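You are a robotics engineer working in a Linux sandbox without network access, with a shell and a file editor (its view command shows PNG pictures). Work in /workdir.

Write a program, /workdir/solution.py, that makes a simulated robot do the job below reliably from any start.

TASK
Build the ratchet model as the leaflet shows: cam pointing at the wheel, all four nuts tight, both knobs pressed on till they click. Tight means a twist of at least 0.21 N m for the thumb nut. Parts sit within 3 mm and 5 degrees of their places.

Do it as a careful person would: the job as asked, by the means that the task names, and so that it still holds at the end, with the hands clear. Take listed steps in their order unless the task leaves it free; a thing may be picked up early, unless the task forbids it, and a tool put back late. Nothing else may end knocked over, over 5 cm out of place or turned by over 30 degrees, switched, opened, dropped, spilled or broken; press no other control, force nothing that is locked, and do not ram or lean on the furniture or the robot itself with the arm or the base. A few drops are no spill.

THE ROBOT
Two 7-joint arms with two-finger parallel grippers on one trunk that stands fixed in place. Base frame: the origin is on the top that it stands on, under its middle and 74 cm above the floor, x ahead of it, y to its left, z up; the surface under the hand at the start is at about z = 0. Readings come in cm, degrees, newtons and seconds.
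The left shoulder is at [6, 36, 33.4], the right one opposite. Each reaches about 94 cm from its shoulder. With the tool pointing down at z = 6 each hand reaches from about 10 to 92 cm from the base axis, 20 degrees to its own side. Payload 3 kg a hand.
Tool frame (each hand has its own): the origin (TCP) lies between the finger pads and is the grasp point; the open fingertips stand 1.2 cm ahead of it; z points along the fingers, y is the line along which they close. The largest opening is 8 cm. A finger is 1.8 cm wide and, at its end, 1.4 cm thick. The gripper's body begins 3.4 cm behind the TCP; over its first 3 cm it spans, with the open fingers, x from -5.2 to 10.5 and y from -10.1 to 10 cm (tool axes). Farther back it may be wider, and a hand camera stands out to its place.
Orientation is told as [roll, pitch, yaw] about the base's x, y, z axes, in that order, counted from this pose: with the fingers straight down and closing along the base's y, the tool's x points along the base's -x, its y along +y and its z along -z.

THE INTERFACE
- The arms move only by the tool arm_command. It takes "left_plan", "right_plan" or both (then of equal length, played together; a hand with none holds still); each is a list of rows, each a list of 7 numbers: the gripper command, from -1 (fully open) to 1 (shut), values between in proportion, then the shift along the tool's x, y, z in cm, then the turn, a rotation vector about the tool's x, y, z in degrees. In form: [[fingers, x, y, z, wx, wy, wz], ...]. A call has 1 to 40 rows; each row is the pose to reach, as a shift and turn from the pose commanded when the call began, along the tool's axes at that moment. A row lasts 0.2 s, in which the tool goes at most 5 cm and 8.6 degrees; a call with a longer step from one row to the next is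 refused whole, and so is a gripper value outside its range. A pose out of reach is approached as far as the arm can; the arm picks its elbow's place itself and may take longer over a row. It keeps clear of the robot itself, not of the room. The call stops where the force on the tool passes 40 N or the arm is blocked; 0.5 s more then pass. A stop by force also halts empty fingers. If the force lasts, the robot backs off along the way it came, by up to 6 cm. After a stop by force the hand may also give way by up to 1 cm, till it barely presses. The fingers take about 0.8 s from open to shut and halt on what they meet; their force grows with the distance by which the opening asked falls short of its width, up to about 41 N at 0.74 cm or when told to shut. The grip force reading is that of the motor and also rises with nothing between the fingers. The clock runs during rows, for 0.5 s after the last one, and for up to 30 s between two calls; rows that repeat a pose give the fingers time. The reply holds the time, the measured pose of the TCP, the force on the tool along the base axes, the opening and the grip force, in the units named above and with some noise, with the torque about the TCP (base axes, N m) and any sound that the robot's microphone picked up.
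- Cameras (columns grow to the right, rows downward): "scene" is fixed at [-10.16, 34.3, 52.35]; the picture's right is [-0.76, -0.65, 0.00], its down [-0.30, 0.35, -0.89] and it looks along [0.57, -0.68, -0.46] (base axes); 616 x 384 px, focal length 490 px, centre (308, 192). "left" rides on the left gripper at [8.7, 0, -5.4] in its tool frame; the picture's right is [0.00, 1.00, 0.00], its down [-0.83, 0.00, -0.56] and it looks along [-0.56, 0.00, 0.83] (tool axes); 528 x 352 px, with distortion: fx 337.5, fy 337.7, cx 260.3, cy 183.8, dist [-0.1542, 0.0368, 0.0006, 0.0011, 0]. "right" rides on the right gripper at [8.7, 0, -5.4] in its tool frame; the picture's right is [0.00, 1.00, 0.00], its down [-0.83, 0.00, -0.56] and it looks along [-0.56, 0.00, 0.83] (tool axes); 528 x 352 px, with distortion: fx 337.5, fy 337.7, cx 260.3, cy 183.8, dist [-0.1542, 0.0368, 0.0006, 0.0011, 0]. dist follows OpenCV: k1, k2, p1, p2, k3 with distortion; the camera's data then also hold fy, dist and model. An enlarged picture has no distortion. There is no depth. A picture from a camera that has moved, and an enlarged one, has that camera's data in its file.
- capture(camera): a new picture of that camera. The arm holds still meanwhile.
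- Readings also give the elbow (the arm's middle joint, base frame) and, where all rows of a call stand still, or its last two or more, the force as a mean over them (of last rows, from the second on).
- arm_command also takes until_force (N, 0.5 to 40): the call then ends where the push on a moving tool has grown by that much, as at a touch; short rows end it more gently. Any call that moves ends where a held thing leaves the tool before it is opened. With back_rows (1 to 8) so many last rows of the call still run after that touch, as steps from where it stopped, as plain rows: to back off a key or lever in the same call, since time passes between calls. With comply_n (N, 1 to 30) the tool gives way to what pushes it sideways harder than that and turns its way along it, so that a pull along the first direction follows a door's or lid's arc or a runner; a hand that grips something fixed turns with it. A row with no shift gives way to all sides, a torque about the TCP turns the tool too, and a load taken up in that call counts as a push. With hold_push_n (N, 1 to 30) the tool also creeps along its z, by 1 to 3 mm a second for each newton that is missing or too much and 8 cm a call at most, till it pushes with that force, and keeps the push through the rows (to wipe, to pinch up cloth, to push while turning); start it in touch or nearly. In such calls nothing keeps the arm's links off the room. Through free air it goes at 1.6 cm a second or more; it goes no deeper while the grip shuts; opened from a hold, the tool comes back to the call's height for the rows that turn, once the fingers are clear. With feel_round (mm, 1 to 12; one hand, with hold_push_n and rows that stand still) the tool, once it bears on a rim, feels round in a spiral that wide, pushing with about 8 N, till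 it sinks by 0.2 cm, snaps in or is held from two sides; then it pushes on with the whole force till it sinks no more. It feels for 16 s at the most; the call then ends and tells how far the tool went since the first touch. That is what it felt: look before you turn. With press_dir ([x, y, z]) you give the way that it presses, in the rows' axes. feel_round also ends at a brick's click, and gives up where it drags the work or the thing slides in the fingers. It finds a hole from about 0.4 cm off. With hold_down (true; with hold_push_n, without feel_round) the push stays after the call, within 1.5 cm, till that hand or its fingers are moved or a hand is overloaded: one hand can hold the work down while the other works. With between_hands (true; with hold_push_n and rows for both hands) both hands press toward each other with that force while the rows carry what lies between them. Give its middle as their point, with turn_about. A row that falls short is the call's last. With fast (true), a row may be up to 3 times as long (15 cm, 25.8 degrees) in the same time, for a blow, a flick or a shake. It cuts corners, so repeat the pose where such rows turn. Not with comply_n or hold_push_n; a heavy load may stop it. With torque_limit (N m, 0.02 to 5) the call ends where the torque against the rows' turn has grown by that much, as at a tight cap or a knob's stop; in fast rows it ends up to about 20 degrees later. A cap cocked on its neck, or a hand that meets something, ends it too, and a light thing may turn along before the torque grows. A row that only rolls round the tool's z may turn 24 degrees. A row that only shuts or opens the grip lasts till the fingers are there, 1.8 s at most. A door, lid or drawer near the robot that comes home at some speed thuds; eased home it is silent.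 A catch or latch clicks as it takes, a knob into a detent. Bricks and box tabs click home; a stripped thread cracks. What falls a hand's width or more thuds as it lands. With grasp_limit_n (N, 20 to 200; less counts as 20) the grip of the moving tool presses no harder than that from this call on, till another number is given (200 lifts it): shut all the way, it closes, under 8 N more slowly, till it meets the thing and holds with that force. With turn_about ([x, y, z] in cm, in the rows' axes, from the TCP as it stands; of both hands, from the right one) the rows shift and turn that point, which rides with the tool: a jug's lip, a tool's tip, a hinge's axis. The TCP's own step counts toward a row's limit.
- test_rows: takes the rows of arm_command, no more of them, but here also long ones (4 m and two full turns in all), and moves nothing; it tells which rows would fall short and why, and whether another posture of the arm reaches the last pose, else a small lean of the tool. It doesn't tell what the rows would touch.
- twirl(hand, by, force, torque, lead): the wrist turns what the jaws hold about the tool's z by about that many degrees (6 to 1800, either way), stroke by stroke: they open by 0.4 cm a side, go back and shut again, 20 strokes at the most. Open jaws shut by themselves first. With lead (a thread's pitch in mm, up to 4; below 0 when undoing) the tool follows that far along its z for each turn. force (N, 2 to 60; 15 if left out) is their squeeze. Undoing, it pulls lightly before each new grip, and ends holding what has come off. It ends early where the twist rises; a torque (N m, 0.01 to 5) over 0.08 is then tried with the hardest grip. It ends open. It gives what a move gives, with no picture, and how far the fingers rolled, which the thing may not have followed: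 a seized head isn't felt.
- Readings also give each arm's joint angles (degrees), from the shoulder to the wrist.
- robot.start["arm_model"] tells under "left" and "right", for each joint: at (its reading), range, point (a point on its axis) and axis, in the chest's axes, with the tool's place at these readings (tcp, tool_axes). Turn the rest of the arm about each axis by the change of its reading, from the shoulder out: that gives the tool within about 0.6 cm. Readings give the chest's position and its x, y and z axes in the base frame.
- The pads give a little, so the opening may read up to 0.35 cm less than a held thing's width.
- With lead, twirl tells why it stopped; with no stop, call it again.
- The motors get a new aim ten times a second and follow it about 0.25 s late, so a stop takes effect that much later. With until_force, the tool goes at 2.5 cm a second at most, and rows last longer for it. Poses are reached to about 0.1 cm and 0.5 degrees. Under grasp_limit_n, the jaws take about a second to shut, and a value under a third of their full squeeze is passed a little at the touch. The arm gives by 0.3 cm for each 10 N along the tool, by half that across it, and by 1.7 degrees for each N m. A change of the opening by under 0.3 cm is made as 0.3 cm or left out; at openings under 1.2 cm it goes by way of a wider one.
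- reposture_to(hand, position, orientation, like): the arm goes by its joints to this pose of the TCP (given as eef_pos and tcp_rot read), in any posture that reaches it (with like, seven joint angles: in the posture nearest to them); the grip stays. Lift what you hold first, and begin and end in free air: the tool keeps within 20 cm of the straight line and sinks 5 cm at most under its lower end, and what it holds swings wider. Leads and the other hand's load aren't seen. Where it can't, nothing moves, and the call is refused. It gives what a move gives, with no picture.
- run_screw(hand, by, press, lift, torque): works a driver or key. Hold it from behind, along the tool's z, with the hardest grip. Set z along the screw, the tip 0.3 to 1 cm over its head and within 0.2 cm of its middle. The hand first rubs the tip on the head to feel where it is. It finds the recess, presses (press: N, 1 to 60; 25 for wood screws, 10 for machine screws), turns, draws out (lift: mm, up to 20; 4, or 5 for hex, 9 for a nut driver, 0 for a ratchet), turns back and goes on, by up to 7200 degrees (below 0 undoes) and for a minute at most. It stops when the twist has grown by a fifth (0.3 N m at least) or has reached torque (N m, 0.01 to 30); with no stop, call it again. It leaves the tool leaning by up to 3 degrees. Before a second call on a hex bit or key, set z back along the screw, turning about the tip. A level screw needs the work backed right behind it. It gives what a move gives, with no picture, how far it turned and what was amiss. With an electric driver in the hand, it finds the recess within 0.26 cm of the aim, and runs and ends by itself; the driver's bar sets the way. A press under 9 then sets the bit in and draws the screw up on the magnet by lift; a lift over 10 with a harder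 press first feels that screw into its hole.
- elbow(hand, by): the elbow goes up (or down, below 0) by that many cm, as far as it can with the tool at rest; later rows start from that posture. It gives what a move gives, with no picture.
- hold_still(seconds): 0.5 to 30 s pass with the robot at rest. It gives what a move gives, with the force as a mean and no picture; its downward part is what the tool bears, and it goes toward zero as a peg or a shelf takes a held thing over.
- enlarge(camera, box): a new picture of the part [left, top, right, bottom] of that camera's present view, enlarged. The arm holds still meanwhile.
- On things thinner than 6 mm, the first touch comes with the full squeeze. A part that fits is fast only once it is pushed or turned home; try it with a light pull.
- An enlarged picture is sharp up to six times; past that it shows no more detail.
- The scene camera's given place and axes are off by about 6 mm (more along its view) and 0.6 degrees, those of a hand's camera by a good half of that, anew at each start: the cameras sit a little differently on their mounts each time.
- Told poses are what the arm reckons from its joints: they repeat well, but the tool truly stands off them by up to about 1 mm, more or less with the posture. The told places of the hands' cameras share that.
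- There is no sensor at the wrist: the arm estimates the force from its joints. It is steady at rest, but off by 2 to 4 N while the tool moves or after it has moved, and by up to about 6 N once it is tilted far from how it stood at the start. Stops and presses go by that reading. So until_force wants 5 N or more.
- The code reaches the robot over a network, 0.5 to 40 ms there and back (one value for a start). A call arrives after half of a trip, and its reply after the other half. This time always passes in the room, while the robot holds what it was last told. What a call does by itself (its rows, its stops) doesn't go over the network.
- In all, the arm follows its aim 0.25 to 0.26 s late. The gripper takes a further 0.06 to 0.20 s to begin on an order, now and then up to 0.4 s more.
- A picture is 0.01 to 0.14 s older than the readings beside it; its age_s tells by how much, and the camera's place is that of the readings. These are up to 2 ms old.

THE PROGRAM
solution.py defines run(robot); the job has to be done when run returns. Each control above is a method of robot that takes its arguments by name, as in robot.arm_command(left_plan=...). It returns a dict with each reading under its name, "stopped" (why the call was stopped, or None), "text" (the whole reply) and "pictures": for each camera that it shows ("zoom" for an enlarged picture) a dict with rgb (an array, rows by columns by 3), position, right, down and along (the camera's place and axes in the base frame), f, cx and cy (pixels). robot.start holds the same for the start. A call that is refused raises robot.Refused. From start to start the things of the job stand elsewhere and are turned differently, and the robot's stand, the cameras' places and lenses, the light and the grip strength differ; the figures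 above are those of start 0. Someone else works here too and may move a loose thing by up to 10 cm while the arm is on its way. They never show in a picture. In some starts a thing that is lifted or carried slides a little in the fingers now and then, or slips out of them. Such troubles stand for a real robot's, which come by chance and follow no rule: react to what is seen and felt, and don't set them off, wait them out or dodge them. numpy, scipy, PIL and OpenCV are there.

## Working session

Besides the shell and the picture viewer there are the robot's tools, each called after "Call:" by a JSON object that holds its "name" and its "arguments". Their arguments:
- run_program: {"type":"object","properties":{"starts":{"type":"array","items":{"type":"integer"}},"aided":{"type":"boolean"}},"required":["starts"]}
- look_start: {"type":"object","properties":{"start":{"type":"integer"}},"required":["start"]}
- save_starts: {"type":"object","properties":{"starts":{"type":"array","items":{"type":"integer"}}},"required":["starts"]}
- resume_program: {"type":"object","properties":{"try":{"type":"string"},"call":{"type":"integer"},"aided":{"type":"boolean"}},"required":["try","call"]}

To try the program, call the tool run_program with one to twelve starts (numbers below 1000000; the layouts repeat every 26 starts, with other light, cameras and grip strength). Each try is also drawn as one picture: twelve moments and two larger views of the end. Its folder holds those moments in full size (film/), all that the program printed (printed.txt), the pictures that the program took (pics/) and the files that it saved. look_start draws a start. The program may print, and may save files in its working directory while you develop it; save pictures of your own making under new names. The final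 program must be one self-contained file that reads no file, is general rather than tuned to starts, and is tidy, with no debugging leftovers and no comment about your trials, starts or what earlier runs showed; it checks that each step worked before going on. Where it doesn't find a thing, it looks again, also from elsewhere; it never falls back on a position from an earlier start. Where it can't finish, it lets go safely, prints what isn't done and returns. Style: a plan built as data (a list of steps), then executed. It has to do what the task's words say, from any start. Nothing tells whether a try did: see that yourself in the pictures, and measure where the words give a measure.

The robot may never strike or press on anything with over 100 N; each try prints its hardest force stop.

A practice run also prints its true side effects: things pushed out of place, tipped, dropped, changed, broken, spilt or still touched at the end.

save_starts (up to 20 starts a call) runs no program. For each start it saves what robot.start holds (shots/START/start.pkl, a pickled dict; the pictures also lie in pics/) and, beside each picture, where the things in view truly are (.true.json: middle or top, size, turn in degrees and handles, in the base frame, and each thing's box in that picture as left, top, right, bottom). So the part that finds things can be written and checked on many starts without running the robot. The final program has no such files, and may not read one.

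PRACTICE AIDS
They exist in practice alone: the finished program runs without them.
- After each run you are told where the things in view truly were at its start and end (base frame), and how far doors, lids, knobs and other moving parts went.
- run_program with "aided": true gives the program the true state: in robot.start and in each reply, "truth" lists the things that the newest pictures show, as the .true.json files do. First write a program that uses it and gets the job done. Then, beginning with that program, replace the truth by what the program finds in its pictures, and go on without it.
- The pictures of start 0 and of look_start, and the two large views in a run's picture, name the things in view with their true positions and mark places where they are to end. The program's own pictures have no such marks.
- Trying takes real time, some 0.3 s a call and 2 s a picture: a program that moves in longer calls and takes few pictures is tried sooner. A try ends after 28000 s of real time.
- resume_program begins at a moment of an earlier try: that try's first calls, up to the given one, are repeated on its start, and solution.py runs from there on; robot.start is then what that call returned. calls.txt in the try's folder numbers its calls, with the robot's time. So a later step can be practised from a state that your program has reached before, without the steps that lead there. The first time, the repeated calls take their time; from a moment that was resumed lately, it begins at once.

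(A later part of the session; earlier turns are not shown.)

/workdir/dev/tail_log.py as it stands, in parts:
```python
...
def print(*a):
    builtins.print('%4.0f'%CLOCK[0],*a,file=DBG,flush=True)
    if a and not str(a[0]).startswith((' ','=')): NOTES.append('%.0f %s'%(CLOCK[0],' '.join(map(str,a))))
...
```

```bash
cd /workdir; sed -n 1,140p solution.py
```

```text
"""Build the ratchet model as its leaflet shows.

The hand cameras survey the table and measure every part against its drawing; the arms move on paths
checked against what was seen.  The job itself is the list PLAN near the end of the file.
Lengths are in cm, angles in degrees, forces in N; a pose is a 4 x 4 matrix in the base frame.
"""
import itertools
from contextlib import suppress
from dataclasses import dataclass, replace
from functools import cache, cached_property, lru_cache

import cv2
import numpy as np
from scipy import ndimage
from scipy.spatial.transform import Rotation


class Trouble(Exception):
    """Something did not go as planned; the step may be tried again."""


class Refusal(Trouble):
    """The arm cannot make a move."""


class Missing(Trouble):
    """The whole table has been searched for a part in vain."""


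class Astray(Trouble):
    """A thing is not where it was thought to be."""

    def __init__(self, thing, words="is not where it was"):
        super().__init__(f"the {thing.kind.name} {words}")
        self.thing = thing


class Slipped(Astray):
    def __init__(self, thing):
        super().__init__(thing, "slipped out of the fingers")


# ---------------------------------------------------------------- poses

def pose(place=(0, 0, 0), axes=np.eye(3)):
    """A pose, or a stack of them, from places and axes."""
    result = np.zeros(np.broadcast_shapes(np.shape(place)[:-1], np.shape(axes)[:-2]) + (4, 4))
    result[..., :3, :3], result[..., :3, 3], result[..., 3, 3] = axes, place, 1
    return result


def turn(axis, degrees):
    return Rotation.from_euler(axis, degrees, degrees=True).as_matrix()


def upright(x, y, z=0.0, yaw=0.0):
    return pose((x, y, z), turn("z", yaw))


def screw(vector):
    """The pose made of a shift and a rotation vector."""
    return pose(vector[:3], Rotation.from_rotvec(vector[3:], degrees=True).as_matrix())


def unscrew(frame):
    return np.r_[frame[:3, 3], Rotation.from_matrix(frame[:3, :3]).as_rotvec(degrees=True)]


def raised(frame, height):
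    return pose((0, 0, height)) @ frame


def carry(frame, points):
    """Points given in a frame, or in each of a stack of frames, as seen from outside."""
    origin = frame[:3, 3] if frame.ndim == 2 else frame[:, None, :3, 3]
    return np.asarray(points) @ np.swapaxes(frame[..., :3, :3], -1, -2) + origin


def lowest(frame, points):
    """The height of the lowest of some points that are given in a frame, or in each of a stack of frames."""
    return (frame[..., 2, :3] @ points.T).min(-1) + frame[..., 2, 3]


def yaw_of(frame):
    return np.degrees(np.arctan2(frame[1, 0], frame[0, 0]))


def levelled(frame):
    return upright(*frame[:3, 3], yaw_of(frame))


def tilt_of(frame):
    return np.degrees(np.arccos(np.clip(frame[..., 2, 2], -1, 1)))


def length(vectors):
    return np.linalg.norm(vectors, axis=-1)


def apart(a, b):
    """How far two poses lie from each other on the table."""
    return length(a[:2, 3] - b[:2, 3])


def first(items):
    return next(iter(items), None)


def in_pieces(function, items, size):
    """Apply a function that gives a number for each item to a long array, a piece at a time to save memory."""
    return np.concatenate([np.zeros(0)] + [function(items[start:start + size]) for start in range(0, len(items), size)])


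inverse = np.linalg.inv
FINGERS_DOWN = np.diag([-1.0, 1.0, -1.0])


# ---------------------------------------------------------------- the drawings of the parts

@dataclass(frozen=True, eq=False)
class Prism:
    """An upright convex prism.  With low == high it is a flat figure, such as the rim of a bore."""
    outline: np.ndarray
    low: float
    high: float
    radius: float = 0.0    # of a cylinder
    chamfer: float = 0.0   # round a cylinder's top
    shade: tuple = (0, 0, 0)    # how its red, green and blue differ from what is round it, if that is known
    drawn: bool = True     # whether its edges are looked for in pictures
    own: bool = True       # whether it has the part's own colour
    clear: bool = False

    def corners(self, levels=None):
        return np.array([(*xy, z) for z in levels or (self.low, self.high) for xy in self.outline])

    @cached_property
    def faces(self):
        """The outward normals of the faces and their distances from the origin."""
        sides = np.roll(self.outline, -1, axis=0) - self.outline
        normals = np.c_[sides[:, 1], -sides[:, 0], 0 * sides[:, 0]] / length(sides)[:, None]
```

```bash
cd /workdir; awk '{print $1,$2,$4,$5,$6,$7,$8,$9,$10,$11,$12}' runs/075_start89/calls.txt | sed -n 1,175p | grep -v -E "test_rows|enlarge|capture" | tr '\n' ';' | cut -c1-5000; echo; cat dev/tail_log.py | head -80
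```

```text
1 1.2 arm_command        ;2 3.8 reposture_to        ;3 6.3 reposture_to        ;4 8.2 reposture_to        ;5 10.7 reposture_to        ;6 12.4 reposture_to        ;7 13.5 hold_still        ;33 22.5 reposture_to        ;34 23.6 hold_still        ;49 28.4 reposture_to        ;50 29.5 hold_still        ;59 34.2 reposture_to        ;60 35.2 hold_still        ;67 38.6 reposture_to        ;68 39.7 hold_still        ;76 43.6 reposture_to        ;77 46.7 reposture_to        ;78 47.7 hold_still        ;86 51.4 reposture_to        ;87 52.4 hold_still        ;89 54.5 reposture_to        ;90 55.5 hold_still        ;92 57.7 reposture_to        ;93 58.7 hold_still        ;95 60.8 reposture_to        ;96 61.8 hold_still        ;98 64.0 reposture_to        ;99 65.0 hold_still        ;101 67.1 reposture_to        ;102 68.1 hold_still        ;104 72.1 reposture_to        ;105 73.1 hold_still        ;113 75.8 reposture_to        ;114 76.8 hold_still        ;122 80.0 reposture_to        ;123 81.0 hold_still        ;131 84.1 reposture_to        ;132 85.1 hold_still        ;143 104.6 reposture_to        ;144 107.0 reposture_to        ;145 108.3 arm_command        ;146 109.3 hold_still        ;148 111.1 arm_command        ;149 112.6 arm_command        ;150 114.3 arm_command        ;151 115.5 arm_command        ;152 116.8 arm_command        ;153 119.5 reposture_to        ;154 122.0 reposture_to        ;155 123.0 hold_still        ;166 144.8 reposture_to        ;167 146.8 reposture_to        ;168 147.9 reposture_to        ;169 149.2 arm_command        ;170 150.3 hold_still        ;172 151.3 arm_command        ;173 153.5 arm_command        ;174 154.9 arm_command        ;175 156.0 arm_command        ;

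import os,pickle,time,traceback,glob,copy,builtins
np.set_printoptions(suppress=True,precision=2,linewidth=200)
def wrapped(d): return (d+180)%360-180
def pack(v):
    return dict(png=cv2.imencode('.jpg',v.rgb,[1,96])[1],tool=v.tool,opening=v.opening,joints=v.joints,other=v.other_joints,focal=v.focal,middle=v.middle,side=v.camera.arm.side,mount=v.camera.mount.copy(),tint=v.camera.tint)
LEGS=[]; LOG=[]; B=None; CK=[]; CLOCK=[0]; TRUTH=[[]]; DBG=open('dbg.txt','w'); NOTES=[]
def print(*a):
    builtins.print('%4.0f'%CLOCK[0],*a,file=DBG,flush=True)
    if a and not str(a[0]).startswith((' ','=')): NOTES.append('%.0f %s'%(CLOCK[0],' '.join(map(str,a))))
WORD={'base':'base','bush':'bush','wheel':'wheel','green pawl':'green','red pawl':'red m','cam':'cam','spring block':'block','spacer':'spacer','cover':'model cover','thumb nut':'nut','yellow knob':'yellow k','purple knob':'purple'}
def true_of(kind,frame):
    c=[t for t in TRUTH[0] if WORD[kind.name] in t['name']]
    return min(c,key=lambda t:length(np.array(t['centre'])-frame[:3,3]),default=None)
def DEBUG(tag,views,kind,frame,matches):
    LOG.append(dict(tag=tag,clock=CLOCK[0],views=[pack(v) for v in (views[:1] if tag=='identify' else views)],kind=kind.name,frame=frame,things=[(t.kind.name,t.frame) for t in B.room.things],matches=[(m.kind.name,m.frame,m.support,m.shown,m.score) for m in matches if m],truth=TRUTH[0]))
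    m=max(filter(None,matches),key=lambda m:m.score,default=None)
    if not m: return
    t=true_of(m.kind,m.frame)
    print('  ',len(LOG)-1,tag,m.kind.name,np.r_[m.frame[:3,3],yaw_of(m.frame)],'d',np.r_[(m.frame-frame)[:3,3],wrapped(yaw_of(m.frame)-yaw_of(frame))],'%.2f/%.2f'%(m.support,m.shown),'' if not t else 'T %s %s t%s'%(t['centre'],t['yaw'],t.get('tilt')))
_read=Arm.read
def _r(self,reply):
    CLOCK[0]=reply['clock']; self.force=np.array(reply[self.side+'_ft_force'])
    if reply.get('stopped') and 'as much as was asked' not in reply['stopped']: print('   STOP',reply['stopped'][:110])
    if 'heard' in reply.get('text',''): print('   SOUND',reply['text'].split('heard')[1][:40].split('\n')[0])
    return _read(self,reply)
Arm.read=_r
_cut=Camera.cut
def _k(self,box):
    reply=self.arm.robot.enlarge(camera=self.arm.side,box=[int(e) for e in box]); TRUTH[0]=reply.get('truth',[]); return View(reply['pictures']['zoom'],self)
Camera.cut=_k
_take=Builder.take
def _t(self,w):
    print('  take',w.thing.kind.name,w.arm.side,'lean %.0f lift %s cost %.0f/%.0f'%((180-tilt_of(w.take.tool))*np.sign(w.take.tool[2,0]),w.take.lift,w.take.cost,w.put.cost),'ROUGH'*w.rough); _take(self,w)
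Builder.take=_t
def state(B):
    return dict(things=[(t.kind.name,t.frame,t.support,t.seat) for t in B.room.things],walls=list(B.room.walls),fixtures=B.room.fixtures,cams=[(a.camera.mount,a.camera.tint,a.camera.calibrated) for a in B.arms],
      data=[{k:v for k,v in a.camera.data.items() if k!='rgb'} for a in B.arms],joints=B.arms[0].joints.copy(),fingers=[a.fingers for a in B.arms],clock=CLOCK[0],arm=B.arms.index(B.arm))
def checkpoint(i):
    B.arms[0].call('hold_still',seconds=0.55); CK.append(dict(step=i,**state(B))); print('== step',i,PLAN[i].words if i<len(PLAN) else '')
def restore(robot):
    for f in sorted(glob.glob('/workdir/runs/*/ckpt.pkl'))[::-1]:
        if f.split('start')[-1].split('/')[0]!=os.getcwd().split('start')[-1]: continue
        for c in sorted(pickle.load(open(f,'rb')),key=lambda c:abs(c['clock']-robot.start['clock'])):
            if abs(c['clock']-robot.start['clock'])<2+.03*c['clock'] and length(Chain('right').tool(c['joints'])[:3,3]-robot.start['right_eef_pos'])<1.5:
                print('restored',f[14:17],c['step'],c['clock'],robot.start['clock'])
                robot.start['pictures']={s:dict(d,rgb=np.zeros((352,528,3),'u1')) for s,d in zip(('right','left'),c['data'])}
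                B=Builder(robot); KN={k.name:k for k in KINDS}; B.arm=B.arms[c['arm']]
                B.room.things=[Thing(KN[n],f,s,seat) for n,f,s,seat in c['things']]; B.room.walls=c['walls']; B.room.fixtures=c['fixtures']
                for a,cam,fi in zip(B.arms,c['cams'],c['fingers']): a.camera.mount,a.camera.tint,a.camera.calibrated=cam; a.fingers=fi
                B.room.update(); return B,c['step']
    raise SystemExit('no checkpoint %s %s'%(robot.start['clock'],robot.start['right_eef_pos']))
def dump():
    if B.scene.stations: pickle.dump([[pack(v) for v in g] for g in B.scene.stations],open('survey.pkl','wb'))
    pickle.dump(dict(log=LOG,legs=LEGS,**state(B)),open('log.pkl','wb')); pickle.dump(CK,open('ckpt.pkl','wb'))
def endcheck():
    if not TRUTH[0]: return
    seen={}; cam=B.arms[0].camera; B.use(B.arms[0]); B.scene.look_over(cam,B.base.frame[:3,3],height=30)
    places=[s.arguments[0] for s in PLAN if s.action is Builder.put]
    for p in [None]+places:
        cam.wide() if p is None else cam.close(carry(B.base.frame@p.seat,p.kind.centre),1)
        for t in TRUTH[0]: seen[t['name'],tuple(t['centre'])]=t
    TRUTH[0]=list(seen.values()); b=true_of(BASE,B.base.frame); F=upright(*b['centre'][:2],0,yaw_of(B.base.frame)); bad=[]; worst=[0,0]
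    Z={BUSH:2.1,WHEEL:5.1,GREEN_PAWL:2.7,RED_PAWL:2.7,BLOCK:2.7,CAM:4.5,SPACER:3.5,COVER:6.55,NUT:6.6,PURPLE_KNOB:7.7,YELLOW_KNOB:7.2}
    for p in places:
        c=p.kind.corners; mid=(c.min(0)+c.max(0))/2; want=carry(F@p.seat,mid); t=true_of(p.kind,pose(want))
        if not t or p.kind is NUT and length(np.array(t['centre'][:2])-want[:2])>11: continue
        d=length(np.array(t['centre'][:2])-want[:2]); dz=t['centre'][2]-Z[p.kind]; dy=wrapped(t['yaw']-b['yaw']-yaw_of(p.seat)) if p.kind.closing else 0
        if t.get('tilt')==180: dy=0
        worst=np.maximum(worst,[d,abs(dy)])
        if d>.3 or abs(dz)>.12 or abs(dy)>3: bad.append('%s d%.2f z%.2f y%.0f t%s'%(p.kind.name,d,dz,dy,t.get('tilt')))
    print('CHECK',bad or 'ok',worst)
def run(robot):
    global B
    t=time.time(); i=0
    if robot.start['clock']>0: B,i=restore(robot)
    else: B=Builder(robot)
    try:
        for i in range(i,min(len(PLAN),int(globals().get('LAST',99)))):
            if i: checkpoint(i)
            if not B.attempt(PLAN[i]): print('GAVE UP',i); break
```

```bash
cd /workdir; grep -n "stopped on its way" -B45 -A25 solution.py | sed -n 1,170p
```

```text
668-                k, trial = random.integers(1, len(path) - 1), path.copy()
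669-                trial[k] += random.normal(0, 8, 7) + random.uniform(0, 0.2) * (path[k - 1] + path[k + 1] - 2 * path[k])
670-                if (joint_margin(trial[k]) > 5 and effort(trial) < effort(path)
671-                        and free(trial[k - 1], trial[k]) and free(trial[k], trial[k + 1])):
672-                    path = trial
673-            return path
674-
675-        def detours():
676-            """Paths that join the two trees; each tree is the list of its paths from the root."""
677-            trees = [list(sprouts(end)) for end in ends]
678-            for attempt in range(600):
679-                tree, other = trees[attempt % 2], trees[1 - attempt % 2]
680-                share = random.random()
681-                aim = share * ends[0] + (1 - share) * ends[1] + random.normal(0, 20 + attempt / 5, 7)
682-                aim = np.clip(aim, JOINT_LOW + 5, JOINT_HIGH - 5)
683-                near = min(tree, key=lambda path: span(path[-1], aim))
684-                aim = near[-1] + (aim - near[-1]) * min(1, random.uniform(10, 60) / span(aim, near[-1]))
685-                if free(near[-1], aim):
686-                    tree.append(near + [aim])
687-                    facing = min(other, key=lambda path: span(path[-1], aim))
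688-                    if free(aim, facing[-1]):
689-                        yield straightened((tree[-1] + facing[::-1])[::-1 if attempt % 2 else 1])
690-
691-        if paths := [ends] if free(*ends) else list(itertools.islice(detours(), 6)):
692-            return lowered(min(paths, key=effort)) if self.load else min(paths, key=effort)
693-        if room > 1:
694-            return self.route(goal, room * 0.55)
695-        raise Refusal("no free path")
696-
697-    def swing(self, start, end):
698-        """Follow a leg, in pieces that the arm accepts; tells whether the arm kept to the postures asked for."""
699-        tools = self.chain.tool(np.linspace(start, end, 9))
700-        places = tools[:, :3, 3]
701-        if (length(places - np.linspace(places[0], places[-1], 9)).max() < 12
702-                and places[:, 2].min() > places[[0, -1], 2].min() - 3):
703-            angles = Rotation.from_matrix(tools[-1, :3, :3] @ FINGERS_DOWN).as_euler("xyz", degrees=True)
704-            readings = (end - self.chain.zeros) * self.chain.signs
705-            try:
706-                reply = self.call("reposture_to", hand=self.side, position=places[-1].tolist(),
707-                                  orientation=angles.tolist(), like=readings.tolist())
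708-            except Refusal:
709-                if np.abs(end - start).max() < 10:
710-                    raise
711-            else:
712-                if reply["stopped"]:
713:                    raise Trouble(f"the {self.side} arm was stopped on its way")
714-                return length(self.chain.balls(self.joints) - self.chain.balls(end)).max() < 7
715-        return self.swing(start, (start + end) / 2) and self.swing((start + end) / 2, end)
716-
717-    def travel(self, goal, tolerance=1):
718-        """Go through free air to a posture."""
719-        for _ in range(4):
720-            if (np.abs(goal - self.joints).max() <= tolerance
721-                    or all(self.swing(*leg) for leg in itertools.pairwise(self.route(goal)))):
722-                return
723-        raise Refusal(f"the {self.side} arm does not keep to its route")
724-
725-    def go(self, tools):
726-        """Go through free air to whichever of some tool poses suits the arm best."""
727-        joints = np.vstack([self.chain.postures(tool) for tool in tools])
728-        gaps = self.gap(joints)
729-        joints, gaps = joints[gaps > TRAVEL_GAP], gaps[gaps > TRAVEL_GAP]
730-        trouble = Trouble("out of reach")
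731-        for best in np.argsort(self.awkwardness(joints, gaps))[:60:20]:
732-            try:
733-                self.travel(joints[best])
734-                return self.settle()
735-            except Trouble as refusal:
736-                trouble = refusal
737-        raise trouble
738-
```

```bash
cd /workdir; sed -n 150,330p runs/075_start89/calls.txt | grep -v -E "test_rows|enlarge|capture" | awk '{printf "%s %s %s%s;",$1,$2,substr($4,1,5),$5}' ; echo; ls runs/075_start89/pics | sed 's/_.*//' | sort -n | uniq | awk '$1>150 && $1<340' | tr '\n' ' '
```

```text
150 114.3 arm_c;151 115.5 arm_c;152 116.8 arm_c;153 119.5 repos;154 122.0 repos;155 123.0 hold_;166 144.8 repos;167 146.8 repos;168 147.9 repos;169 149.2 arm_c;170 150.3 hold_;172 151.3 arm_c;173 153.5 arm_c;174 154.9 arm_c;175 156.0 arm_c;176 159.1 repos;177 160.8 repos;178 162.4 repos;179 164.1 repos;180 165.7 repos;181 166.8 hold_;182 171.1 arm_c;183 172.2 arm_c;184 173.6 arm_c;185 174.8 arm_c;186 176.5 arm_c;187 178.1 arm_c;188 180.9 repos;189 181.9 hold_;201 194.4 repos;202 196.8 repos;203 198.2 arm_c;204 199.2 hold_;206 200.2 arm_c;207 202.5 arm_c;209 203.5 arm_c;210 204.9 arm_c;211 206.2 arm_c;212 208.3 repos;213 209.4 repos;214 210.4 repos;215 216.6 repos;216 217.6 hold_;217 221.9 arm_c;218 223.0 arm_c;219 224.3 arm_c;220 225.4 arm_c;221 227.2 arm_c;222 235.7 repos;223 238.8 repos;224 240.0 arm_c;225 241.0 hold_;227 242.2 arm_c;228 246.6 arm_c;230 247.7 arm_c;231 249.0 arm_c;232 250.7 arm_c;233 253.1 repos;234 254.7 repos;235 257.4 repos;236 258.4 repos;237 259.4 hold_;238 263.7 arm_c;239 264.9 arm_c;240 266.3 arm_c;241 267.4 arm_c;242 269.2 arm_c;243 283.4 repos;244 285.5 repos;245 286.8 repos;246 288.4 arm_c;247 289.8 arm_c;248 292.3 repos;249 294.8 repos;250 295.8 hold_;255 311.8 repos;256 313.6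 repos;257 314.9 repos;258 315.9 repos;259 316.8 repos;260 317.7 arm_c;261 318.7 arm_c;262 320.8 repos;263 322.8 repos;264 323.9 hold_;269 341.0 repos;270 343.1 repos;271 343.9 repos;272 345.0 arm_c;273 346.0 hold_;275 347.1 arm_c;276 349.3 arm_c;277 350.5 arm_c;278 351.8 arm_c;279 353.1 arm_c;280 356.9 repos;281 358.2 repos;282 359.4 repos;283 360.6 repos;284 361.6 hold_;285 365.9 arm_c;286 367.0 arm_c;287 368.4 arm_c;288 369.5 arm_c;289 371.2 arm_c;290 372.8 arm_c;291 374.7 repos;292 377.9 repos;293 378.9 hold_;302 387.5 repos;303 389.8 repos;304 391.1 repos;305 392.1 arm_c;306 393.1 hold_;307 396.4 arm_c;308 399.9 arm_c;309 401.6 arm_c;310 402.5 arm_c;311 406.8 arm_c;312 408.4 arm_c;313 410.6 repos;314 412.4 repos;315 415.3 repos;316 416.3 hold_;321 419.7 repos;322 420.7 hold_;324 423.2 repos;325 424.3 hold_;327 426.6 repos;328 427.6 hold_;330 447.2 repos;
151 152 153 154 155 156 162 173 174 175 176 177 178 179 180 181 182 189 215 216 217 218 219 220 221 222 223 224 225 231 234 257 260 288 289 290 291 307 308 309 310 317 
```

```bash
cd /workdir; cat > solution.py <<'E'
def run(robot):
    s=robot.start
    print(s.get('stopped')); print(s['text'][:900])
E
```

```text
(no output)
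```

Call:
{"name": "resume_program", "arguments": {"try": "075_start89", "call": 259}}

```text
start 89: the program ran to its end; ended at 315 s after 0 calls; force stops 0; side effects: none; picture: runs/076_start89/film.png
truly, at the start (base frame, cm): ratchet model base middle [32.5, -17.0, 3.7], turned -90.0 degrees; wide bronze bush middle [18.1, -31.5, 0.5], turned -69.0 degrees; toothed ratchet wheel middle [16.4, -8.5, 2.5], turned -53.0 degrees; green model pawl middle [18.9, -48.9, 1.1], turned 111.0 degrees; red model pawl middle [35.7, -45.9, 1.1], turned 12.0 degrees; yellow selector cam middle [14.5, 15.2, 2.9], turned -45.0 degrees; black spring block middle [34.3, -53.0, 1.1], turned -86.0 degrees; black spring block middle [18.5, -26.1, 1.1], turned -112.0 degrees; cover spacer middle [14.2, -19.8, 1.9], turned 128.0 degrees; cover spacer middle [23.3, -37.4, 1.9], turned 91.0 degrees; cover spacer middle [43.6, -21.6, 1.9], turned -67.0 degrees; cover spacer middle [25.9, -44.4, 1.9], turned -167.0 degrees; clear model cover middle [36.4, 8.8, 1.2], turned -92.0 degrees; thumb nut middle [30.0, -34.7, 0.8], turned -118.0 degrees; thumb nut middle [47.4, -40.4, 0.8], turned -60.0 degrees; thumb nut middle [37.4, -37.0, 0.8], turned -110.0 degrees
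truly, at the end (base frame, cm): ratchet model base middle [32.5, -17.0, 3.7], turned -90.0 degrees; wide bronze bush middle [18.1, -31.5, 0.5], turned -69.0 degrees; toothed ratchet wheel middle [16.4, -8.5, 2.5], turned -53.0 degrees; green model pawl middle [18.9, -48.9, 1.1], turned 111.0 degrees; red model pawl middle [35.7, -45.9, 1.1], turned 12.0 degrees; yellow selector cam middle [14.5, 15.2, 2.9], turned -45.0 degrees; black spring block middle [45.3, -46.1, 1.1], turned -17.0 degrees; cover spacer middle [14.2, -19.8, 1.9], turned 128.0 degrees; cover spacer middle [41.9, -41.3, 1.9], turned 61.0 degrees; cover spacer middle [43.6, -21.6, 1.9], turned -67.0 degrees; cover spacer middle [25.9, -44.4, 1.9], turned -167.0 degrees; clear model cover middle [36.4, 8.8, 1.2], turned -92.0 degrees; thumb nut middle [23.8, 4.2, 0.8], turned 152.0 degrees; thumb nut middle [47.4, -40.4, 0.8], turned -60.0 degrees; thumb nut middle [37.4, -37.0, 0.8], turned -110.0 degrees; thumb nut middle [50.1, -55.7, 0.8], turned -59.0 degrees
stopped (right hand): the arm was blocked (arm near the robot's body); the commanded pose is now the measured one
clock: 315.1
left_eef_pos: [16.57, 75.02, 56.33]
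left_tcp_rot: [0.1, 0.0, 29.9]
left_ft_force: [0.4, -0.6, 0.9]
left_torque: [0.25, 0.06, -0.05]
left_grip_width: 8.0
left_finger_force: 0.0
left_joint angles: [-76.1, -25.2, 0.9, 110.3, 0.4, 94.8, -45.3]
left_elbow: [4.71, 30.21, 65.51]
right_eef_pos: [23.56, -47.04, 6.53]
right_tcp_rot: [-5.6, 8.3, 128.5]
right_ft_force: [0.0, 0.0, -0.6]
right_torque: [-0.04, 0.15, -0.04]
right_grip_width: 7.95
right_finger_force: 0.1
right_joint angles: [14.0, 1.8, -30.7, 169.5, 142.1, 1.4, 72.5]
right_elbow: [14.9, -38.1, 64.79]
chest position: [0.0, 0.01, 33.41]
chest axes: [[1.0, 0.0, 0.0], [0.0, 1.0, 0.0], [0.0, 0.0, 1.0]]
stops so far: 3
stopped (right hand): the arm was blocked (arm near the robot's body); the commanded pose is now the measured one
```

```bash
cd /workdir; cp dev/final_a.py solution.py; grep -n "def " solution.py | sed -n '/def put/,$p' | head -80; grep -n "TWIST\|TIGHT\|click" solution.py
```

```text
1750:    def puts(self, arm, grip, goals, facing=None):
1756:    def ways(self, arms, start, goals, leans=LEANS, facing=None):
1773:    def sweep(self, arm):
1786:    def pinches(self, headings, count=30000):
1803:    def rough_ways(self, arms, spots, headings=range(360), swing=0):
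1830:    def rightings(self, arms):
1844:    def slides(self, arms, count=1500):
1873:    def free_spots(self, arms, reserved=False):
1887:    def stops(self, arms, goal, leans, reserved=False):
1894:    def relays(self, arms, goal, leans, reserved=False):
1925:def crowding(room, arms, frames, need, spare=0.0):
1936:def drawn_along(frame, post, way, distance):
1947:def hauls(room, arms, base, need):
2016:    def __init__(self, robot):
2029:    def base(self):
2032:    def seated(self, place):
2039:    def clear_up(self):
2052:    def survey(self):
2080:    def use(self, arm):
2089:    def close_up(self, thing, margin):
2092:    def measure_base(self, views):
2101:    def measure_seated(self, thing, overhead=False):
2119:    def check_hold(self):
2132:    def come_over(self, arm, approach):
2140:    def come_to(self, thing, grips, opening, lift):
2152:    def descend(self, approach, tool):
2162:    def take(self, way):
2167:        def note(match):
2211:    def set_down(self, approach):
2224:    def relay(self, way):
2232:    def slide_out(self, thing, arm, approach, shift):
2245:    def way_to_free(self, thing):
2253:    def fetch(self, place):
2286:    def make_room(self, need):
2303:    def draw_base(self, haul):
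2332:    def bring(self, place, approach):
2338:        def go_to(height, **guards):
2353:    def lower(self, place, seat):
2371:    def put(self, place):
2399:    def mean_twist(self):
2407:    def tighten(self, place):
2450:    def press(self, place):
2468:    def aim(self, cam_place, knob_place):
2487:    def withdraw(self):
2495:    def back_off(self):
2506:    def recover(self, trouble):
2527:    def attempt(self, step):
2553:def putting(place, where):
2586:def run(robot):
280:    clicked: bool = False      # whether it was heard to snap on
551:        self.clicks = 0     # how many it has heard
740:        """Use one of the robot's controls, listen for clicks, and see that any load is still held."""
745:        self.clicks += any(word in reply["text"].partition("heard")[2] for word in ("snap", "click"))
1999:TEST_ROLL, TIGHT_TWIST = 60, 0.1    # degrees; N m that the arm still reads on average once the fingers have slid
2380:            thing.proud, clicks = np.inf, arm.clicks
2383:            arm.load, thing.seat, thing.clicked = None, raised(seat, place.rest), arm.clicks > clicks
2431:                if np.mean(twists) > TIGHT_TWIST / np.sqrt(len(twists)):
2451:        """Press a knob down its shaft with shut fingers until it clicks."""
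2457:            clicks = arm.clicks
2459:            knob.clicked |= arm.clicks > clicks
2461:            if knob.clicked:
2464:        if not knob.clicked:
2465:            raise Trouble(f"the {knob.kind.name} did not click")
```

```bash
cd /workdir; sed -n 1990,2012p solution.py; sed -n 2395,2593p solution.py
```

```text
# where the camera stands and what it looks at: first to find the side wall, then with y counted from that wall
WALL_STATIONS = [((34, -36, 52), (36, -46, 0)), ((38, -32, 56), (38, -54, 0)), ((30, -26, 50), (32, -40, 0))]
STATIONS = [(32, 42, 34, 40), (34, 70, 36, 70), (22, 55, 14, 55), (26, 18, 18, 14), (52, 15, 56, 11)]
IN_HAND = (0.15, 0.02, 0.05, 0, 0, 2)    # with y along the closing line and z up
SLID_IN_HAND = (0.3, 0.02, 0.3, 0.5, 4, 1.5)
ON_SEAT = (0.05, 0.05, 0.5, 0, 0, 10)
HAUL_LIFT = 0.8    # the base slides evenly only while the corner that is drawn is eased off the table
THREAD_LEAD = 0.125 / 360    # cm for each degree
OVERTURN = 360    # how far a nut is turned past the end of its thread before it is tried
TEST_ROLL, TIGHT_TWIST = 60, 0.1    # degrees; N m that the arm still reads on average once the fingers have slid
TRIES, SEARCHES = 12, 3    # for each step


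@dataclass
class Place:
    """Where a part belongs on the base."""
    kind: Kind
    seat: np.ndarray    # its pose when it is home
    entry: float        # height of the top of what it goes onto
    rest: float = 0.0   # how high over its seat it stays until it is screwed or pressed home
    beside: tuple = ()  # the places of the parts that can swing and must lie right before it goes on


        if thing.proud > 0.4 or (thing.kind.closing and abs(error[5]) > 3.5):
            thing.frame, thing.seat = thing.frame @ screw(error), None
            raise Trouble(f"the {thing.kind.name} does not sit well")

    def mean_twist(self):
        """The twist against the hand as it rolls on in small steps."""
        readings = []
        for _ in range(TEST_ROLL // 3):
            self.arm.roll(3)
            readings.append(self.arm.twist)
        return np.mean(readings)

    def tighten(self, place):
        """Screw a nut down stroke by stroke, until it holds against the hardest grip and the fingers slide round it."""
        nut = self.seated(place)
        planner = Planner(self.room, nut)
        options = [(option, arm) for arm in self.arms if (option := planner.sweep(arm))]
        if not options:
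            raise Trouble("there is no room to turn the nut")
        (_, approach, stroke), arm = min(options, key=lambda pair: pair[0][0] + 25 * self.arms.index(pair[1]))
        grip = inverse(nut.frame) @ approach.tool
        self.come_over(arm, approach)
        self.measure_base([arm.camera.wide()])
        if not self.descend(approach, nut.frame @ grip):
            raise Astray(self.base, "is in the hand's way")
        idle, twists = self.mean_twist(), []
        arm.roll(-TEST_ROLL)
        to_go = (nut.seat[2, 3] - place.seat[2, 3]) / THREAD_LEAD
        while to_go > -1800:
            arm.move(nut.frame @ grip, step=0.3)
            start = arm.joints[6]
            arm.set_fingers(0)
            if abs(arm.width - NUT.width) > 0.4:
                raise Astray(self.base, "has no nut between the fingers")
            if to_go < -OVERTURN:
                twists.append(self.mean_twist() - idle)
                if np.mean(twists) > TIGHT_TWIST / np.sqrt(len(twists)):
                    break
            roll = min(stroke - (arm.joints[6] - start), max(to_go + OVERTURN + 20, 180 if to_go < -OVERTURN else 0))
            arm.roll(roll, 0.1 + np.clip(to_go, 0, roll) * THREAD_LEAD, torque_limit=0.8)
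            to_go -= max(arm.joints[6] - start, 20)
            nut.seat = pose(place.seat[:3, 3] + (0, 0, max(to_go, 0) * THREAD_LEAD), nut.seat[:3, :3])
            self.scene.move_base(self.base.frame)
            arm.set_fingers(approach.opening)
            arm.roll(start - arm.joints[6], -0.1)
        else:
            raise Trouble("the nut does not come tight")
        arm.set_fingers(approach.opening)
        arm.rise_to(approach.height)
        arm.set_fingers(OPEN)
        error = self.measure_seated(nut)
        if error[2] > 0.15:
            nut.seat = raised(nut.seat, error[2])
            raise Trouble("the nut is not down on the cover")

    def press(self, place):
        """Press a knob down its shaft with shut fingers until it clicks."""
        knob = self.seated(place)
        grips = [raised(grip_for(knob.kind, 0, lean), knob.kind.height - knob.kind.tips) for lean in LEANS[:5]]
        arm, approach, touch = self.come_to(knob, grips, 0, 3.0)
        arm.move(raised(touch, 0.5), until_force=10)
        for force in (28, 33):
            clicks = arm.clicks
            arm.move(raised(touch, -1.8), step=0.08, until_force=force)
            knob.clicked |= arm.clicks > clicks
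            arm.move(raised(touch, 0.5))
            if knob.clicked:
                break
        arm.move(pose(approach.lift) @ touch)
        if not knob.clicked:
            raise Trouble(f"the {knob.kind.name} did not click")
        knob.seat = pose(place.seat[:3, 3], knob.seat[:3, :3])

    def aim(self, cam_place, knob_place):
        """See that the cam still points at the wheel; if not, turn it back by its knob."""
        cam, knob = self.seated(cam_place), self.seated(knob_place)
        for _ in range(7):
            self.room.update()
            error = self.measure_seated(cam, overhead=True)[5]
            if abs(error) < 2:
                return
            grips = [grip_for(knob.kind, 0, lean) for lean in LEANS[:5]]
            arm, approach, hold = self.come_to(knob, grips, knob.kind.width + 0.8, 4.0)
            if not self.descend(approach, hold):
                raise Astray(self.base, "is in the hand's way")
            arm.set_fingers(0)
            arm.move(nudged(arm.tool, (0, 0, 0, 0, 0, -np.clip(error, -50, 50)), knob.frame))
            arm.set_fingers(approach.opening)
            arm.shift(approach.lift)
            arm.set_fingers(OPEN)
        raise Trouble("the cam does not point at the wheel")

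    def withdraw(self):
        self.back_off()
        self.room.update()
        for arm in (self.arm, self.arm.other):
            arm.travel(arm.rest)

    # ------------------------------------------------------------ when something goes wrong

    def back_off(self):
        """Let go of what is not carried, rise from the work, and put any load back where it came from."""
        arm = self.arm
        if not arm.load and arm.fingers == 1 and arm.width > 0.3:
            arm.set_fingers(arm.width + 0.7)
        with suppress(Trouble):
            height = arm.load.frame[2, 3] if arm.load else arm.tool[2, 3] - 2
            if height < CARRY_HEIGHT:
                arm.shift((0, 0, CARRY_HEIGHT - height))
        return [self.set_down(self.origin)] if arm.load else []

    def recover(self, trouble):
        """Back off and bring what is known of the table up to date."""
        if isinstance(trouble, Refusal):
            self.arm.failed.append(self.target)
        doubted, scene = self.back_off(), self.scene
        if not self.arm.camera.calibrated:
            self.use(self.arms[0])
        if not self.arm.camera.calibrated:
            return
        thing = getattr(trouble, "thing", None)
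        self.arm.set_fingers(OPEN)
        if thing and thing.kind is not BASE and thing.seat is None:
            doubted.append(thing)
            if thing.kind.falls and (isinstance(trouble, Slipped) or thing.kind in self.strayed):
                scene.fallen.add(thing.kind)
            self.strayed.add(thing.kind)
        else:
            scene.find_base(scene.look_over(self.arm.camera, self.base.frame[:3, 3]))
        for thing in set(doubted):
            scene.find_again(self.arm.camera, thing)

    def attempt(self, step):
        """Carry out a step, with several tries; tells whether it got done."""
        troubles = []
        for arm in self.arms:
            arm.failed = []
        while len(troubles) < TRIES and sum(isinstance(trouble, Missing) for trouble in troubles) < SEARCHES:
            try:
                if troubles:
                    self.recover(troubles[-1])
                step.action(self, *step.arguments)
                return True
            except (Trouble, ValueError, IndexError, cv2.error) as trouble:
                print(f"{step.words}: {trouble}")
                troubles.append(trouble)
        return False


# ---------------------------------------------------------------- the plan

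@dataclass
class Step:
    words: str
    action: object
    arguments: tuple = ()


def putting(place, where):
    return Step(f"put the {place.kind.name} {where}", Builder.put, (place,))


STUD_TOP = FACE + 5.7
PAWLS = (Place(GREEN_PAWL, upright(*PAWL_PINS[0], FACE), FACE + 2.2),
         Place(RED_PAWL, upright(*PAWL_PINS[1], FACE), FACE + 2.2))
CAM_PLACE = Place(CAM, upright(*CAM_PIN, FACE), FACE + 2.2, beside=PAWLS)
NUTS = [Place(NUT, upright(*stud, 5.88), STUD_TOP, rest=0.74) for stud in STUDS]
KNOBS = [Place(YELLOW_KNOB, upright(*CAM_PIN, 6.1), FACE + 5.8, rest=0.18),
         Place(PURPLE_KNOB, upright(*MAIN_POST, 6.1), FACE + 6.0, rest=0.18)]
PLAN = [
    Step("find the parts", Builder.survey),
    Step("make room for the works", Builder.make_room, (ROOM_FOR_WORKS,)),
    putting(Place(BUSH, upright(*MAIN_POST, FACE), FACE + 2.8), "on the main post"),
    putting(Place(WHEEL, upright(*MAIN_POST, FACE + 1.0), FACE + 2.8), "on the bush"),
    *(putting(place, "on its pin") for place in PAWLS),
    putting(CAM_PLACE, "between the pawls, pointing at the wheel"),
    putting(Place(BLOCK, upright(1.8, 5.2, FACE), FACE + 1.6, beside=PAWLS[:1]), "beside the green pawl"),
    putting(Place(BLOCK, upright(1.8, -5.2, FACE, 180), FACE + 1.6, beside=PAWLS[1:]), "beside the red pawl"),
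    Step("make room for the spacers", Builder.make_room, (ROOM_FOR_SPACERS,)),
    *(putting(Place(SPACER, upright(*stud, FACE), STUD_TOP), f"on stud {n}") for n, stud in enumerate(STUDS, 1)),
    putting(Place(COVER, upright(0, 0, FACE + 3.8), FACE + 6.0, beside=(*PAWLS, CAM_PLACE)), "on the spacers"),
    Step("make room for the nuts", Builder.make_room, (ROOM_FOR_NUTS,)),
    *(step for n, place in enumerate(NUTS, 1)
      for step in (putting(place, f"on stud {n}"), Step(f"tighten nut {n}", Builder.tighten, (place,)))),
    *(step for place in KNOBS
      for step in (putting(place, "on its shaft"), Step(f"press the {place.kind.name} on", Builder.press, (place,)))),
    Step("see that the cam points at the wheel", Builder.aim, (CAM_PLACE, KNOBS[0])),
    Step("take the hands clear", Builder.withdraw),
]


def run(robot):
    builder = Builder(robot)
    for number, step in enumerate(PLAN):
        if not builder.attempt(step):
            builder.attempt(PLAN[-1])
            print("Not done: " + "; ".join(step.words for step in PLAN[number:]) + ".")
            return
    print("The ratchet model is built.")
```

```bash
cd /workdir; ls dev | head -120 | tr '\n' ' '; echo; grep -l twirl runs/*/calls.txt | tr '\n' ' '; echo; grep -n "def roll" -A22 solution.py; grep -n "twist" solution.py | head
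```

```text
_a.py _c.py _e.py build.py cal007.npy ck.py diag.py drops.py e1.py ed.py final_a.py fit0.py guard.py guard2.py guard3.py guard4.py guard5.py guard6.py guardD.pkl guardx.npy haul.py hunt.py kin.py knob.py lg.py lib.py lib_old.py lo.py lv.py m075_last.png maps.py mont.py near.py near2.py near3.py off.py old_job.py orc.py probe_lib.py ref.py sh.py shape.py study.py t.py t2.py t3.py t_cal.py t_fk.py t_kin.py tail_a.py tail_d.py tail_log.py tail_p.py tail_q.py tail_r.py tail_survey.py tail_x.py tail_y.py tail_z.py terms.py why.py 
runs/031_start7/calls.txt runs/033_start7/calls.txt runs/034_start7/calls.txt runs/035_start7/calls.txt runs/036_start7/calls.txt runs/037_start7/calls.txt runs/038_start7/calls.txt 
771:    def roll(self, degrees, advance=0.0, **guards):
772-        """Turn the tool about its own axis, and shift it along that axis."""
773-        count = int(abs(degrees) / 23) + 1
774-        return self.play(np.linspace(0, (0, 0, advance, 0, 0, degrees), count + 1)[1:], **guards)
775-
776-    def spin(self, degrees):
777-        """Turn the last joint alone."""
778-        joints = self.joints + np.eye(7)[6] * degrees
779-        self.swing(self.joints, joints)
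780-
781-    def set_fingers(self, opening):
782-        self.fingers = float(1 - 2 * np.clip(opening / OPEN, 0, 1))
783-        return self.play(np.zeros((2, 6)))
784-
785-    def settle(self):
786-        return self.call("hold_still", seconds=0.5)
787-
788-
789-# ---------------------------------------------------------------- the hand cameras
790-
791-LENS = pose((8.66, 0, -5.35), np.array([[0, 1, 0], [-0.8268, 0, -0.5625], [-0.5625, 0, 0.8268]]).T)
792-
793-RGB_TO_TONES = np.float32([[0.333, 0.707, -0.408], [0.333, 0, 0.816], [0.333, -0.707, -0.408]])
418:    offset, rise, twist = LINKS[index]
419:    ca, sa = round(np.cos(np.radians(twist))), round(np.sin(np.radians(twist)))
521:            twist = Rotation.from_matrix(start[:, :3, :3] @ np.swapaxes(now[:, :3, :3], 1, 2)).as_rotvec()
522:            error = np.c_[start[:, :3, 3] + share * np.asarray(shift) - now[:, :3, 3], twist]
560:        self.width, self.twist = float(reading("grip_width")), reading("torque")[2]
2399:    def mean_twist(self):
2400:        """The twist against the hand as it rolls on in small steps."""
2404:            readings.append(self.arm.twist)
2420:        idle, twists = self.mean_twist(), []
2430:                twists.append(self.mean_twist() - idle)
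```

```bash
cd /workdir; for r in 031 033 034 035 036 037 038; do echo "== $r"; cat runs/${r}_start7/printed.txt | cut -c1-260 | head -22; done | head -130
```

```text
== 031
restored 029 540.4 540.0 2.3000000000000007
  right width 2.71 cost 5 support 0.80 0.80 z -0.00
   hold [ 0.2  -0.01 -0.05 -0.  ] 0.75
   hold [ 0.02 -0.01 -0.01 -0.02] 0.81
   base [ 0.24  0.   -0.01 -0.    0.   -0.08] 0.82 0.56
   hold [ 0.02 -0.02 -0.02  0.01] 0.79
   base [-0.    0.    0.04  0.06 -0.02 -0.09] 0.82 0.56
down [-0.    0.03  1.44 -0.04  0.14  0.29] F [-0.8 -0.1  0.7] T [-0.01, -0.23, 0.06] w 2.71 t 564.7 right joints allow a turn about the tool's z of: [210.0, -120.0] | stopped in row 4 (right hand): the force on the tool changed by as much as was asked; the com
still [-0.    0.02  1.44  0.16 -0.32  0.29] F [-0.5  0.   1.2] T [0.11, -0.2, 0.05] w 2.71 t 565.8 
twirl [-0.02 -0.09  1.15 -0.07 -0.44 -9.91] F [0.2 1.1 3. ] T [-0.13, 0.02, -0.01] w 0.04 t 587.6 fingers rolled: 190.0 | strokes: 2 | stopped: the grip shut on nothing
twirl [-0.02 -0.09  1.15 -0.07 -0.44 -9.91] F [0.2 1.2 3. ] T [-0.13, 0.03, -0.02] w 0.04 t 589.7 fingers rolled: 0.0 | strokes: 0 | stopped: the jaws are shut, and hold nothing
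twirl [-0.02 -0.09  1.15 -0.07 -0.44 -9.91] F [0.3 1.2 2.9] T [-0.13, 0.04, -0.01] w 0.04 t 591.8 fingers rolled: 0.0 | strokes: 0 | stopped: the jaws are shut, and hold nothing
twirl [-0.02 -0.09  1.15 -0.07 -0.44 -9.91] F [0.4 1.1 3. ] T [-0.12, 0.04, -0.02] w 0.04 t 593.9 fingers rolled: 0.0 | strokes: 0 | stopped: the jaws are shut, and hold nothing
twirl [-0.02 -0.09  1.15 -0.07 -0.44 -9.91] F [0.3 1.1 2.9] T [-0.13, 0.04, -0.01] w 0.04 t 595.9 fingers rolled: 0.0 | strokes: 0 | stopped: the jaws are shut, and hold nothing
   base [ 0.04 -0.02  0.02  0.01  0.01  0.13] 0.80 0.75
   placed [-0.08 -0.03  0.38  0.07] 0.37
== step 13 thumb nut clock 601.6
== 033
restored 032 596.9 607.7 297.6
twirl 37s dz -0.34 F [-0.5  0.5  0.4] T 0.13 w 4.24 q7 150 657.8 fingers rolled: 720.0 | strokes: 5
twirl 46s dz -0.74 F [-0.4  1.2  1.6] T -0.07 w 4.24 q7 142 719.4 fingers rolled: 890.0 | strokes: 6
twirl 28s dz -0.85 F [-0.1  0.8  0.5] T -0.07 w 4.33 q7 113 755.7 fingers rolled: 320.0 | strokes: 4 | stopped: the twist at the wrist rose to the torque asked for
== step 16 yellow knob clock 758.1
  right width 2.52 cost 54 support 0.88 0.89 z 0.05
   hold [ 0.    0.17 -0.02  0.06] 0.80
   hold [ 0.    0.   -0.   -0.03] 0.74
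   base [ 0.09 -0.02  0.03  0.01 -0.02 -0.19] 1.00 0.56
   hold [-0.  0. -0. -0.] 0.83
   base [-0.01 -0.01  0.02 -0.01 -0.    0.07] 1.00 0.57
down [ 0.02 -0.    0.34  0.4 ] F [1.3 0.8 2.1] stopped in row 10 (right hand): the force on the tool changed by as much as was asked; the commanded pose now lies on the row's line, as far along as the tool got
push [ 0.03 -0.02  0.33  0.32] F [0.3 1.4 8.5] 
push [ 0.06 -0.06  0.21  0.4 ] F [-3.2  1.  21.1] heard: snap
push [ 0.03 -0.05 -0.29  0.42] F [-3.3  0.8 24.5] 
push [ 0.05 -0.03 -0.65  0.57] F [ 0.2 -2.   7. ] stops so far: 1, the hardest at 45 N | stopped in row 9 (right hand): the force on the tool passed its limit at 45 N (the readings are from after the stop); the commanded pose is now the measured one
push [ 0.02 -0.03 -0.64  0.5 ] F [ 1.5 -0.1  3.9] stops so far: 2, the hardest at 45 N | stopped in row 8 (right hand): the force on the tool passed its limit at 40 N (the readings are from after the stop); the commanded pose is now the measured one
push [ 0.01 -0.02 -0.64  0.54] F [1.4 1.  0.2] stops so far: 3, the hardest at 45 N | stopped in row 7 (right hand): the force on the tool passed its limit at 40 N (the readings are from after the stop); the commanded pose is now the measured one
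   hold [ 0.1  -0.08  0.01  0.09] 0.67
   base [ 0.   -0.01 -0.02 -0.   -0.01  0.02] 1.00 0.62
   placed [ 0.03 -0.    0.23 -3.41] 0.87
== step 17 purple knob clock 805.3
== 034
open [0.0, -0.13, -0.05] -76.9
shut [-0.12, -0.06, 0.01] 2.73 29.7 [-1.4 -0.4  1.7]
-76.9:0.21 -76.1:0.22 -75.3:0.16 -73.8:0.21 -73.0:0.32 -72.4:0.24 -71.2:0.32 -70.0:0.30 -66.8:0.24 -62.8:0.24 -59.5:0.22 -56.1:0.22 -52.1:0.18 -48.4:0.10 -44.7:0.42 -41.3:0.29 -37.3:0.27 -33.5:-0.02 -28.1:-0.08 -24.6:0.15 -21.3:0.34 -17.6:0.10 -14.1:0.23 -10.9
[0.8 2.7 0.9] 2.73 [ 36.09 -19.12   7.19]
-10.1:0.09 -11.6:-0.06 -12.5:0.04 -13.8:-0.01 -14.7:0.07 -16.1:-0.01 -20.8:0.03 -25.7:0.21 -30.5:0.11 -35.2:-0.01 -40.2:0.02 -44.9:0.15 -49.4:0.08 -54.6:-0.02 -58.6:-0.04 -63.3:0.10
== 035
[([36.2, -19.2, 6.7], -98.0)]
0.1 fingers rolled: 38.0 | strokes: 2 | stopped: the twist at the wrist rose to the torque asked for 823.7 q7 -58 z 7.12 [([36.2, -19.2, 6.6], -135.0)]
0.15 fingers rolled: 2.0 | strokes: 2 | stopped: the twist at the wrist rose to the torque asked for 835.7 q7 -52 z 7.10 [([36.2, -19.2, 6.6], -141.0)]
0.22 fingers rolled: 200.0 | strokes: 3 855.6 q7 141 z 7.25 [([36.2, -19.3, 6.6], -154.0)]
0.3 fingers rolled: 200.0 | strokes: 3 884.5 q7 -11 z 7.14 [([36.2, -19.3, 6.6], -154.0)]
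0.45 fingers rolled: 200.0 | strokes: 3 903.6 q7 7 z 7.27 [([36.1, -19.3, 6.6], -155.0)]
0.8 fingers rolled: 200.0 | strokes: 3 922.0 q7 27 z 7.25 [([36.1, -19.4, 6.6], -156.0)]
== 036
rest [0.16, 0.16, 0.15, 0.16, 0.16, 0.16]
free back 0.03+-0.04 free fwd 0.07+-0.07
same z 7.29 2.71 28.4 0.22+-0.17 2.75 [-0.5 -1.   3.5] [([36.1, -19.4, 6.6], -157.0, [-92.0])]
deep z 7.19 2.71 28.9 0.25+-0.09 2.75 [-1.  -1.1  2.9] [([36.1, -19.4, 6.6], -157.0, [-92.0])]
high z 7.85 2.71 29.0 0.24+-0.12 2.73 [-4.3  1.2  3.3] [([36.1, -19.4, 6.6], -158.0, [-92.0])]
== 037
[-1.2  1.2  1. ]
['7.90:1.9', '7.90:5.2', '7.90:8.1', '7.90:11.8', '7.86:14.7', '7.77:15.9', '7.71:16.5', '7.61:16.3', '7.50:15.8', '7.47:20.1', '7.46:24.8', '7.46:28.8'] [-8.5 -0.1 28.3] 7.45
Traceback (most recent call last):
  File "solution.py", line 1480, in run
    arm.set_fingers(4); arm.spin(-60-arm.joints[6]); arm.set_fingers(grip)
                        ~~~~~~~~^^^^^^^^^^^^^^^^^^^
  File "solution.py", line 577, in spin
    self.swing(self.joints, joints)
    ~~~~~~~~~~^^^^^^^^^^^^^^^^^^^^^
  File "solution.py", line 526, in swing
    reply = self.call("reposture_to", hand=self.side, position=places[-1].tolist(), orientation=angles.tolist(),
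  File "solution.py", line 1465, in _c
    REF.append((self.side,q0,np.array(a['like'])*self.chain.signs+self.chain.zeros,self.joints.copy(),self.other.joints.copy(),ok)); pickle.dump(REF,open('ref.pkl','wb'))
                                                                                                      ^^^^^^^^^^^^^^^^^
AttributeError: 'NoneType' object has no attribute 'joints'
== 038
[([36.1, -19.4, 6.6], -156.0, [-92.0])]
plain 23  [([36.0, -19.4, 6.6], -157.0, [-93.0])]
shut while turning  [([36.0, -19.5, 6.6], -158.0, [-93.0])]
jerks  [([36.0, -19.5, 6.6], -158.0, [-93.0])]
arm_command was refused: row 1 steps farther than a row can; nothing moved
['-3:-0.43', '-7:-0.42', '-10:-0.13', '-14:-0.08', '-18:-0.05', '-21:-0.13', '-25:0.19', '-29:0.30', '-32:0.05', '-36:-0.21', '-40:-0.14', '-43:-0.08'] [([36.0, -19.5, 6.6], -157.0, [-93.0])]
```

```bash
cd /workdir; python3 - <<'E'
import re
for s in [86,87,88,89,90,91,93,94,95,96,97,98]:
    L=[l.split() for l in open(f'runs/075_start{s}/calls.txt') if l[0].isdigit()]
    C=[(int(l[0]),float(l[1]),l[3]) for l in L]
    runs=[];st=None
    for i in range(1,len(C)):
        short=C[i][2]=='arm_command' and C[i][1]-C[i-1][1]<0.86
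        if short and st is None: st=i
        if not short:
            if st is not None and i-st>=18: runs.append((C[st][0],C[i-1][0]))
            st=None
    print(s,runs)
E
```

```text
86 [(532, 551), (661, 680), (744, 763), (807, 826), (890, 909), (1045, 1064)]
87 [(605, 624), (742, 761), (810, 829), (867, 886), (940, 959), (1000, 1019), (1083, 1102)]
88 [(678, 697), (813, 832), (886, 905), (1025, 1044), (1102, 1121), (1185, 1204)]
89 [(935, 954), (1063, 1082), (1219, 1238), (1287, 1306), (1367, 1386), (1440, 1459)]
90 [(684, 703), (752, 771), (810, 829), (995, 1014), (1098, 1117), (1161, 1180), (1244, 1263)]
91 [(621, 640), (694, 713), (754, 773), (996, 1015), (1079, 1098), (1141, 1160), (1224, 1243)]
93 [(560, 579), (643, 662), (699, 718), (864, 883), (1010, 1029), (1103, 1122)]
94 [(509, 528), (583, 601), (643, 662), (785, 804), (863, 882), (922, 941), (1000, 1019)]
95 [(775, 794), (848, 867), (908, 927), (991, 1010), (1053, 1072), (1195, 1214), (1263, 1282)]
96 [(765, 783), (837, 856), (916, 935), (999, 1018), (1156, 1175), (1234, 1253), (1294, 1313), (1512, 1531)]
97 [(875, 894), (953, 972), (1114, 1133), (1295, 1314), (1373, 1392)]
98 [(847, 866), (960, 979), (1019, 1038), (1148, 1167), (1216, 1235), (1275, 1294), (1358, 1377)]
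```

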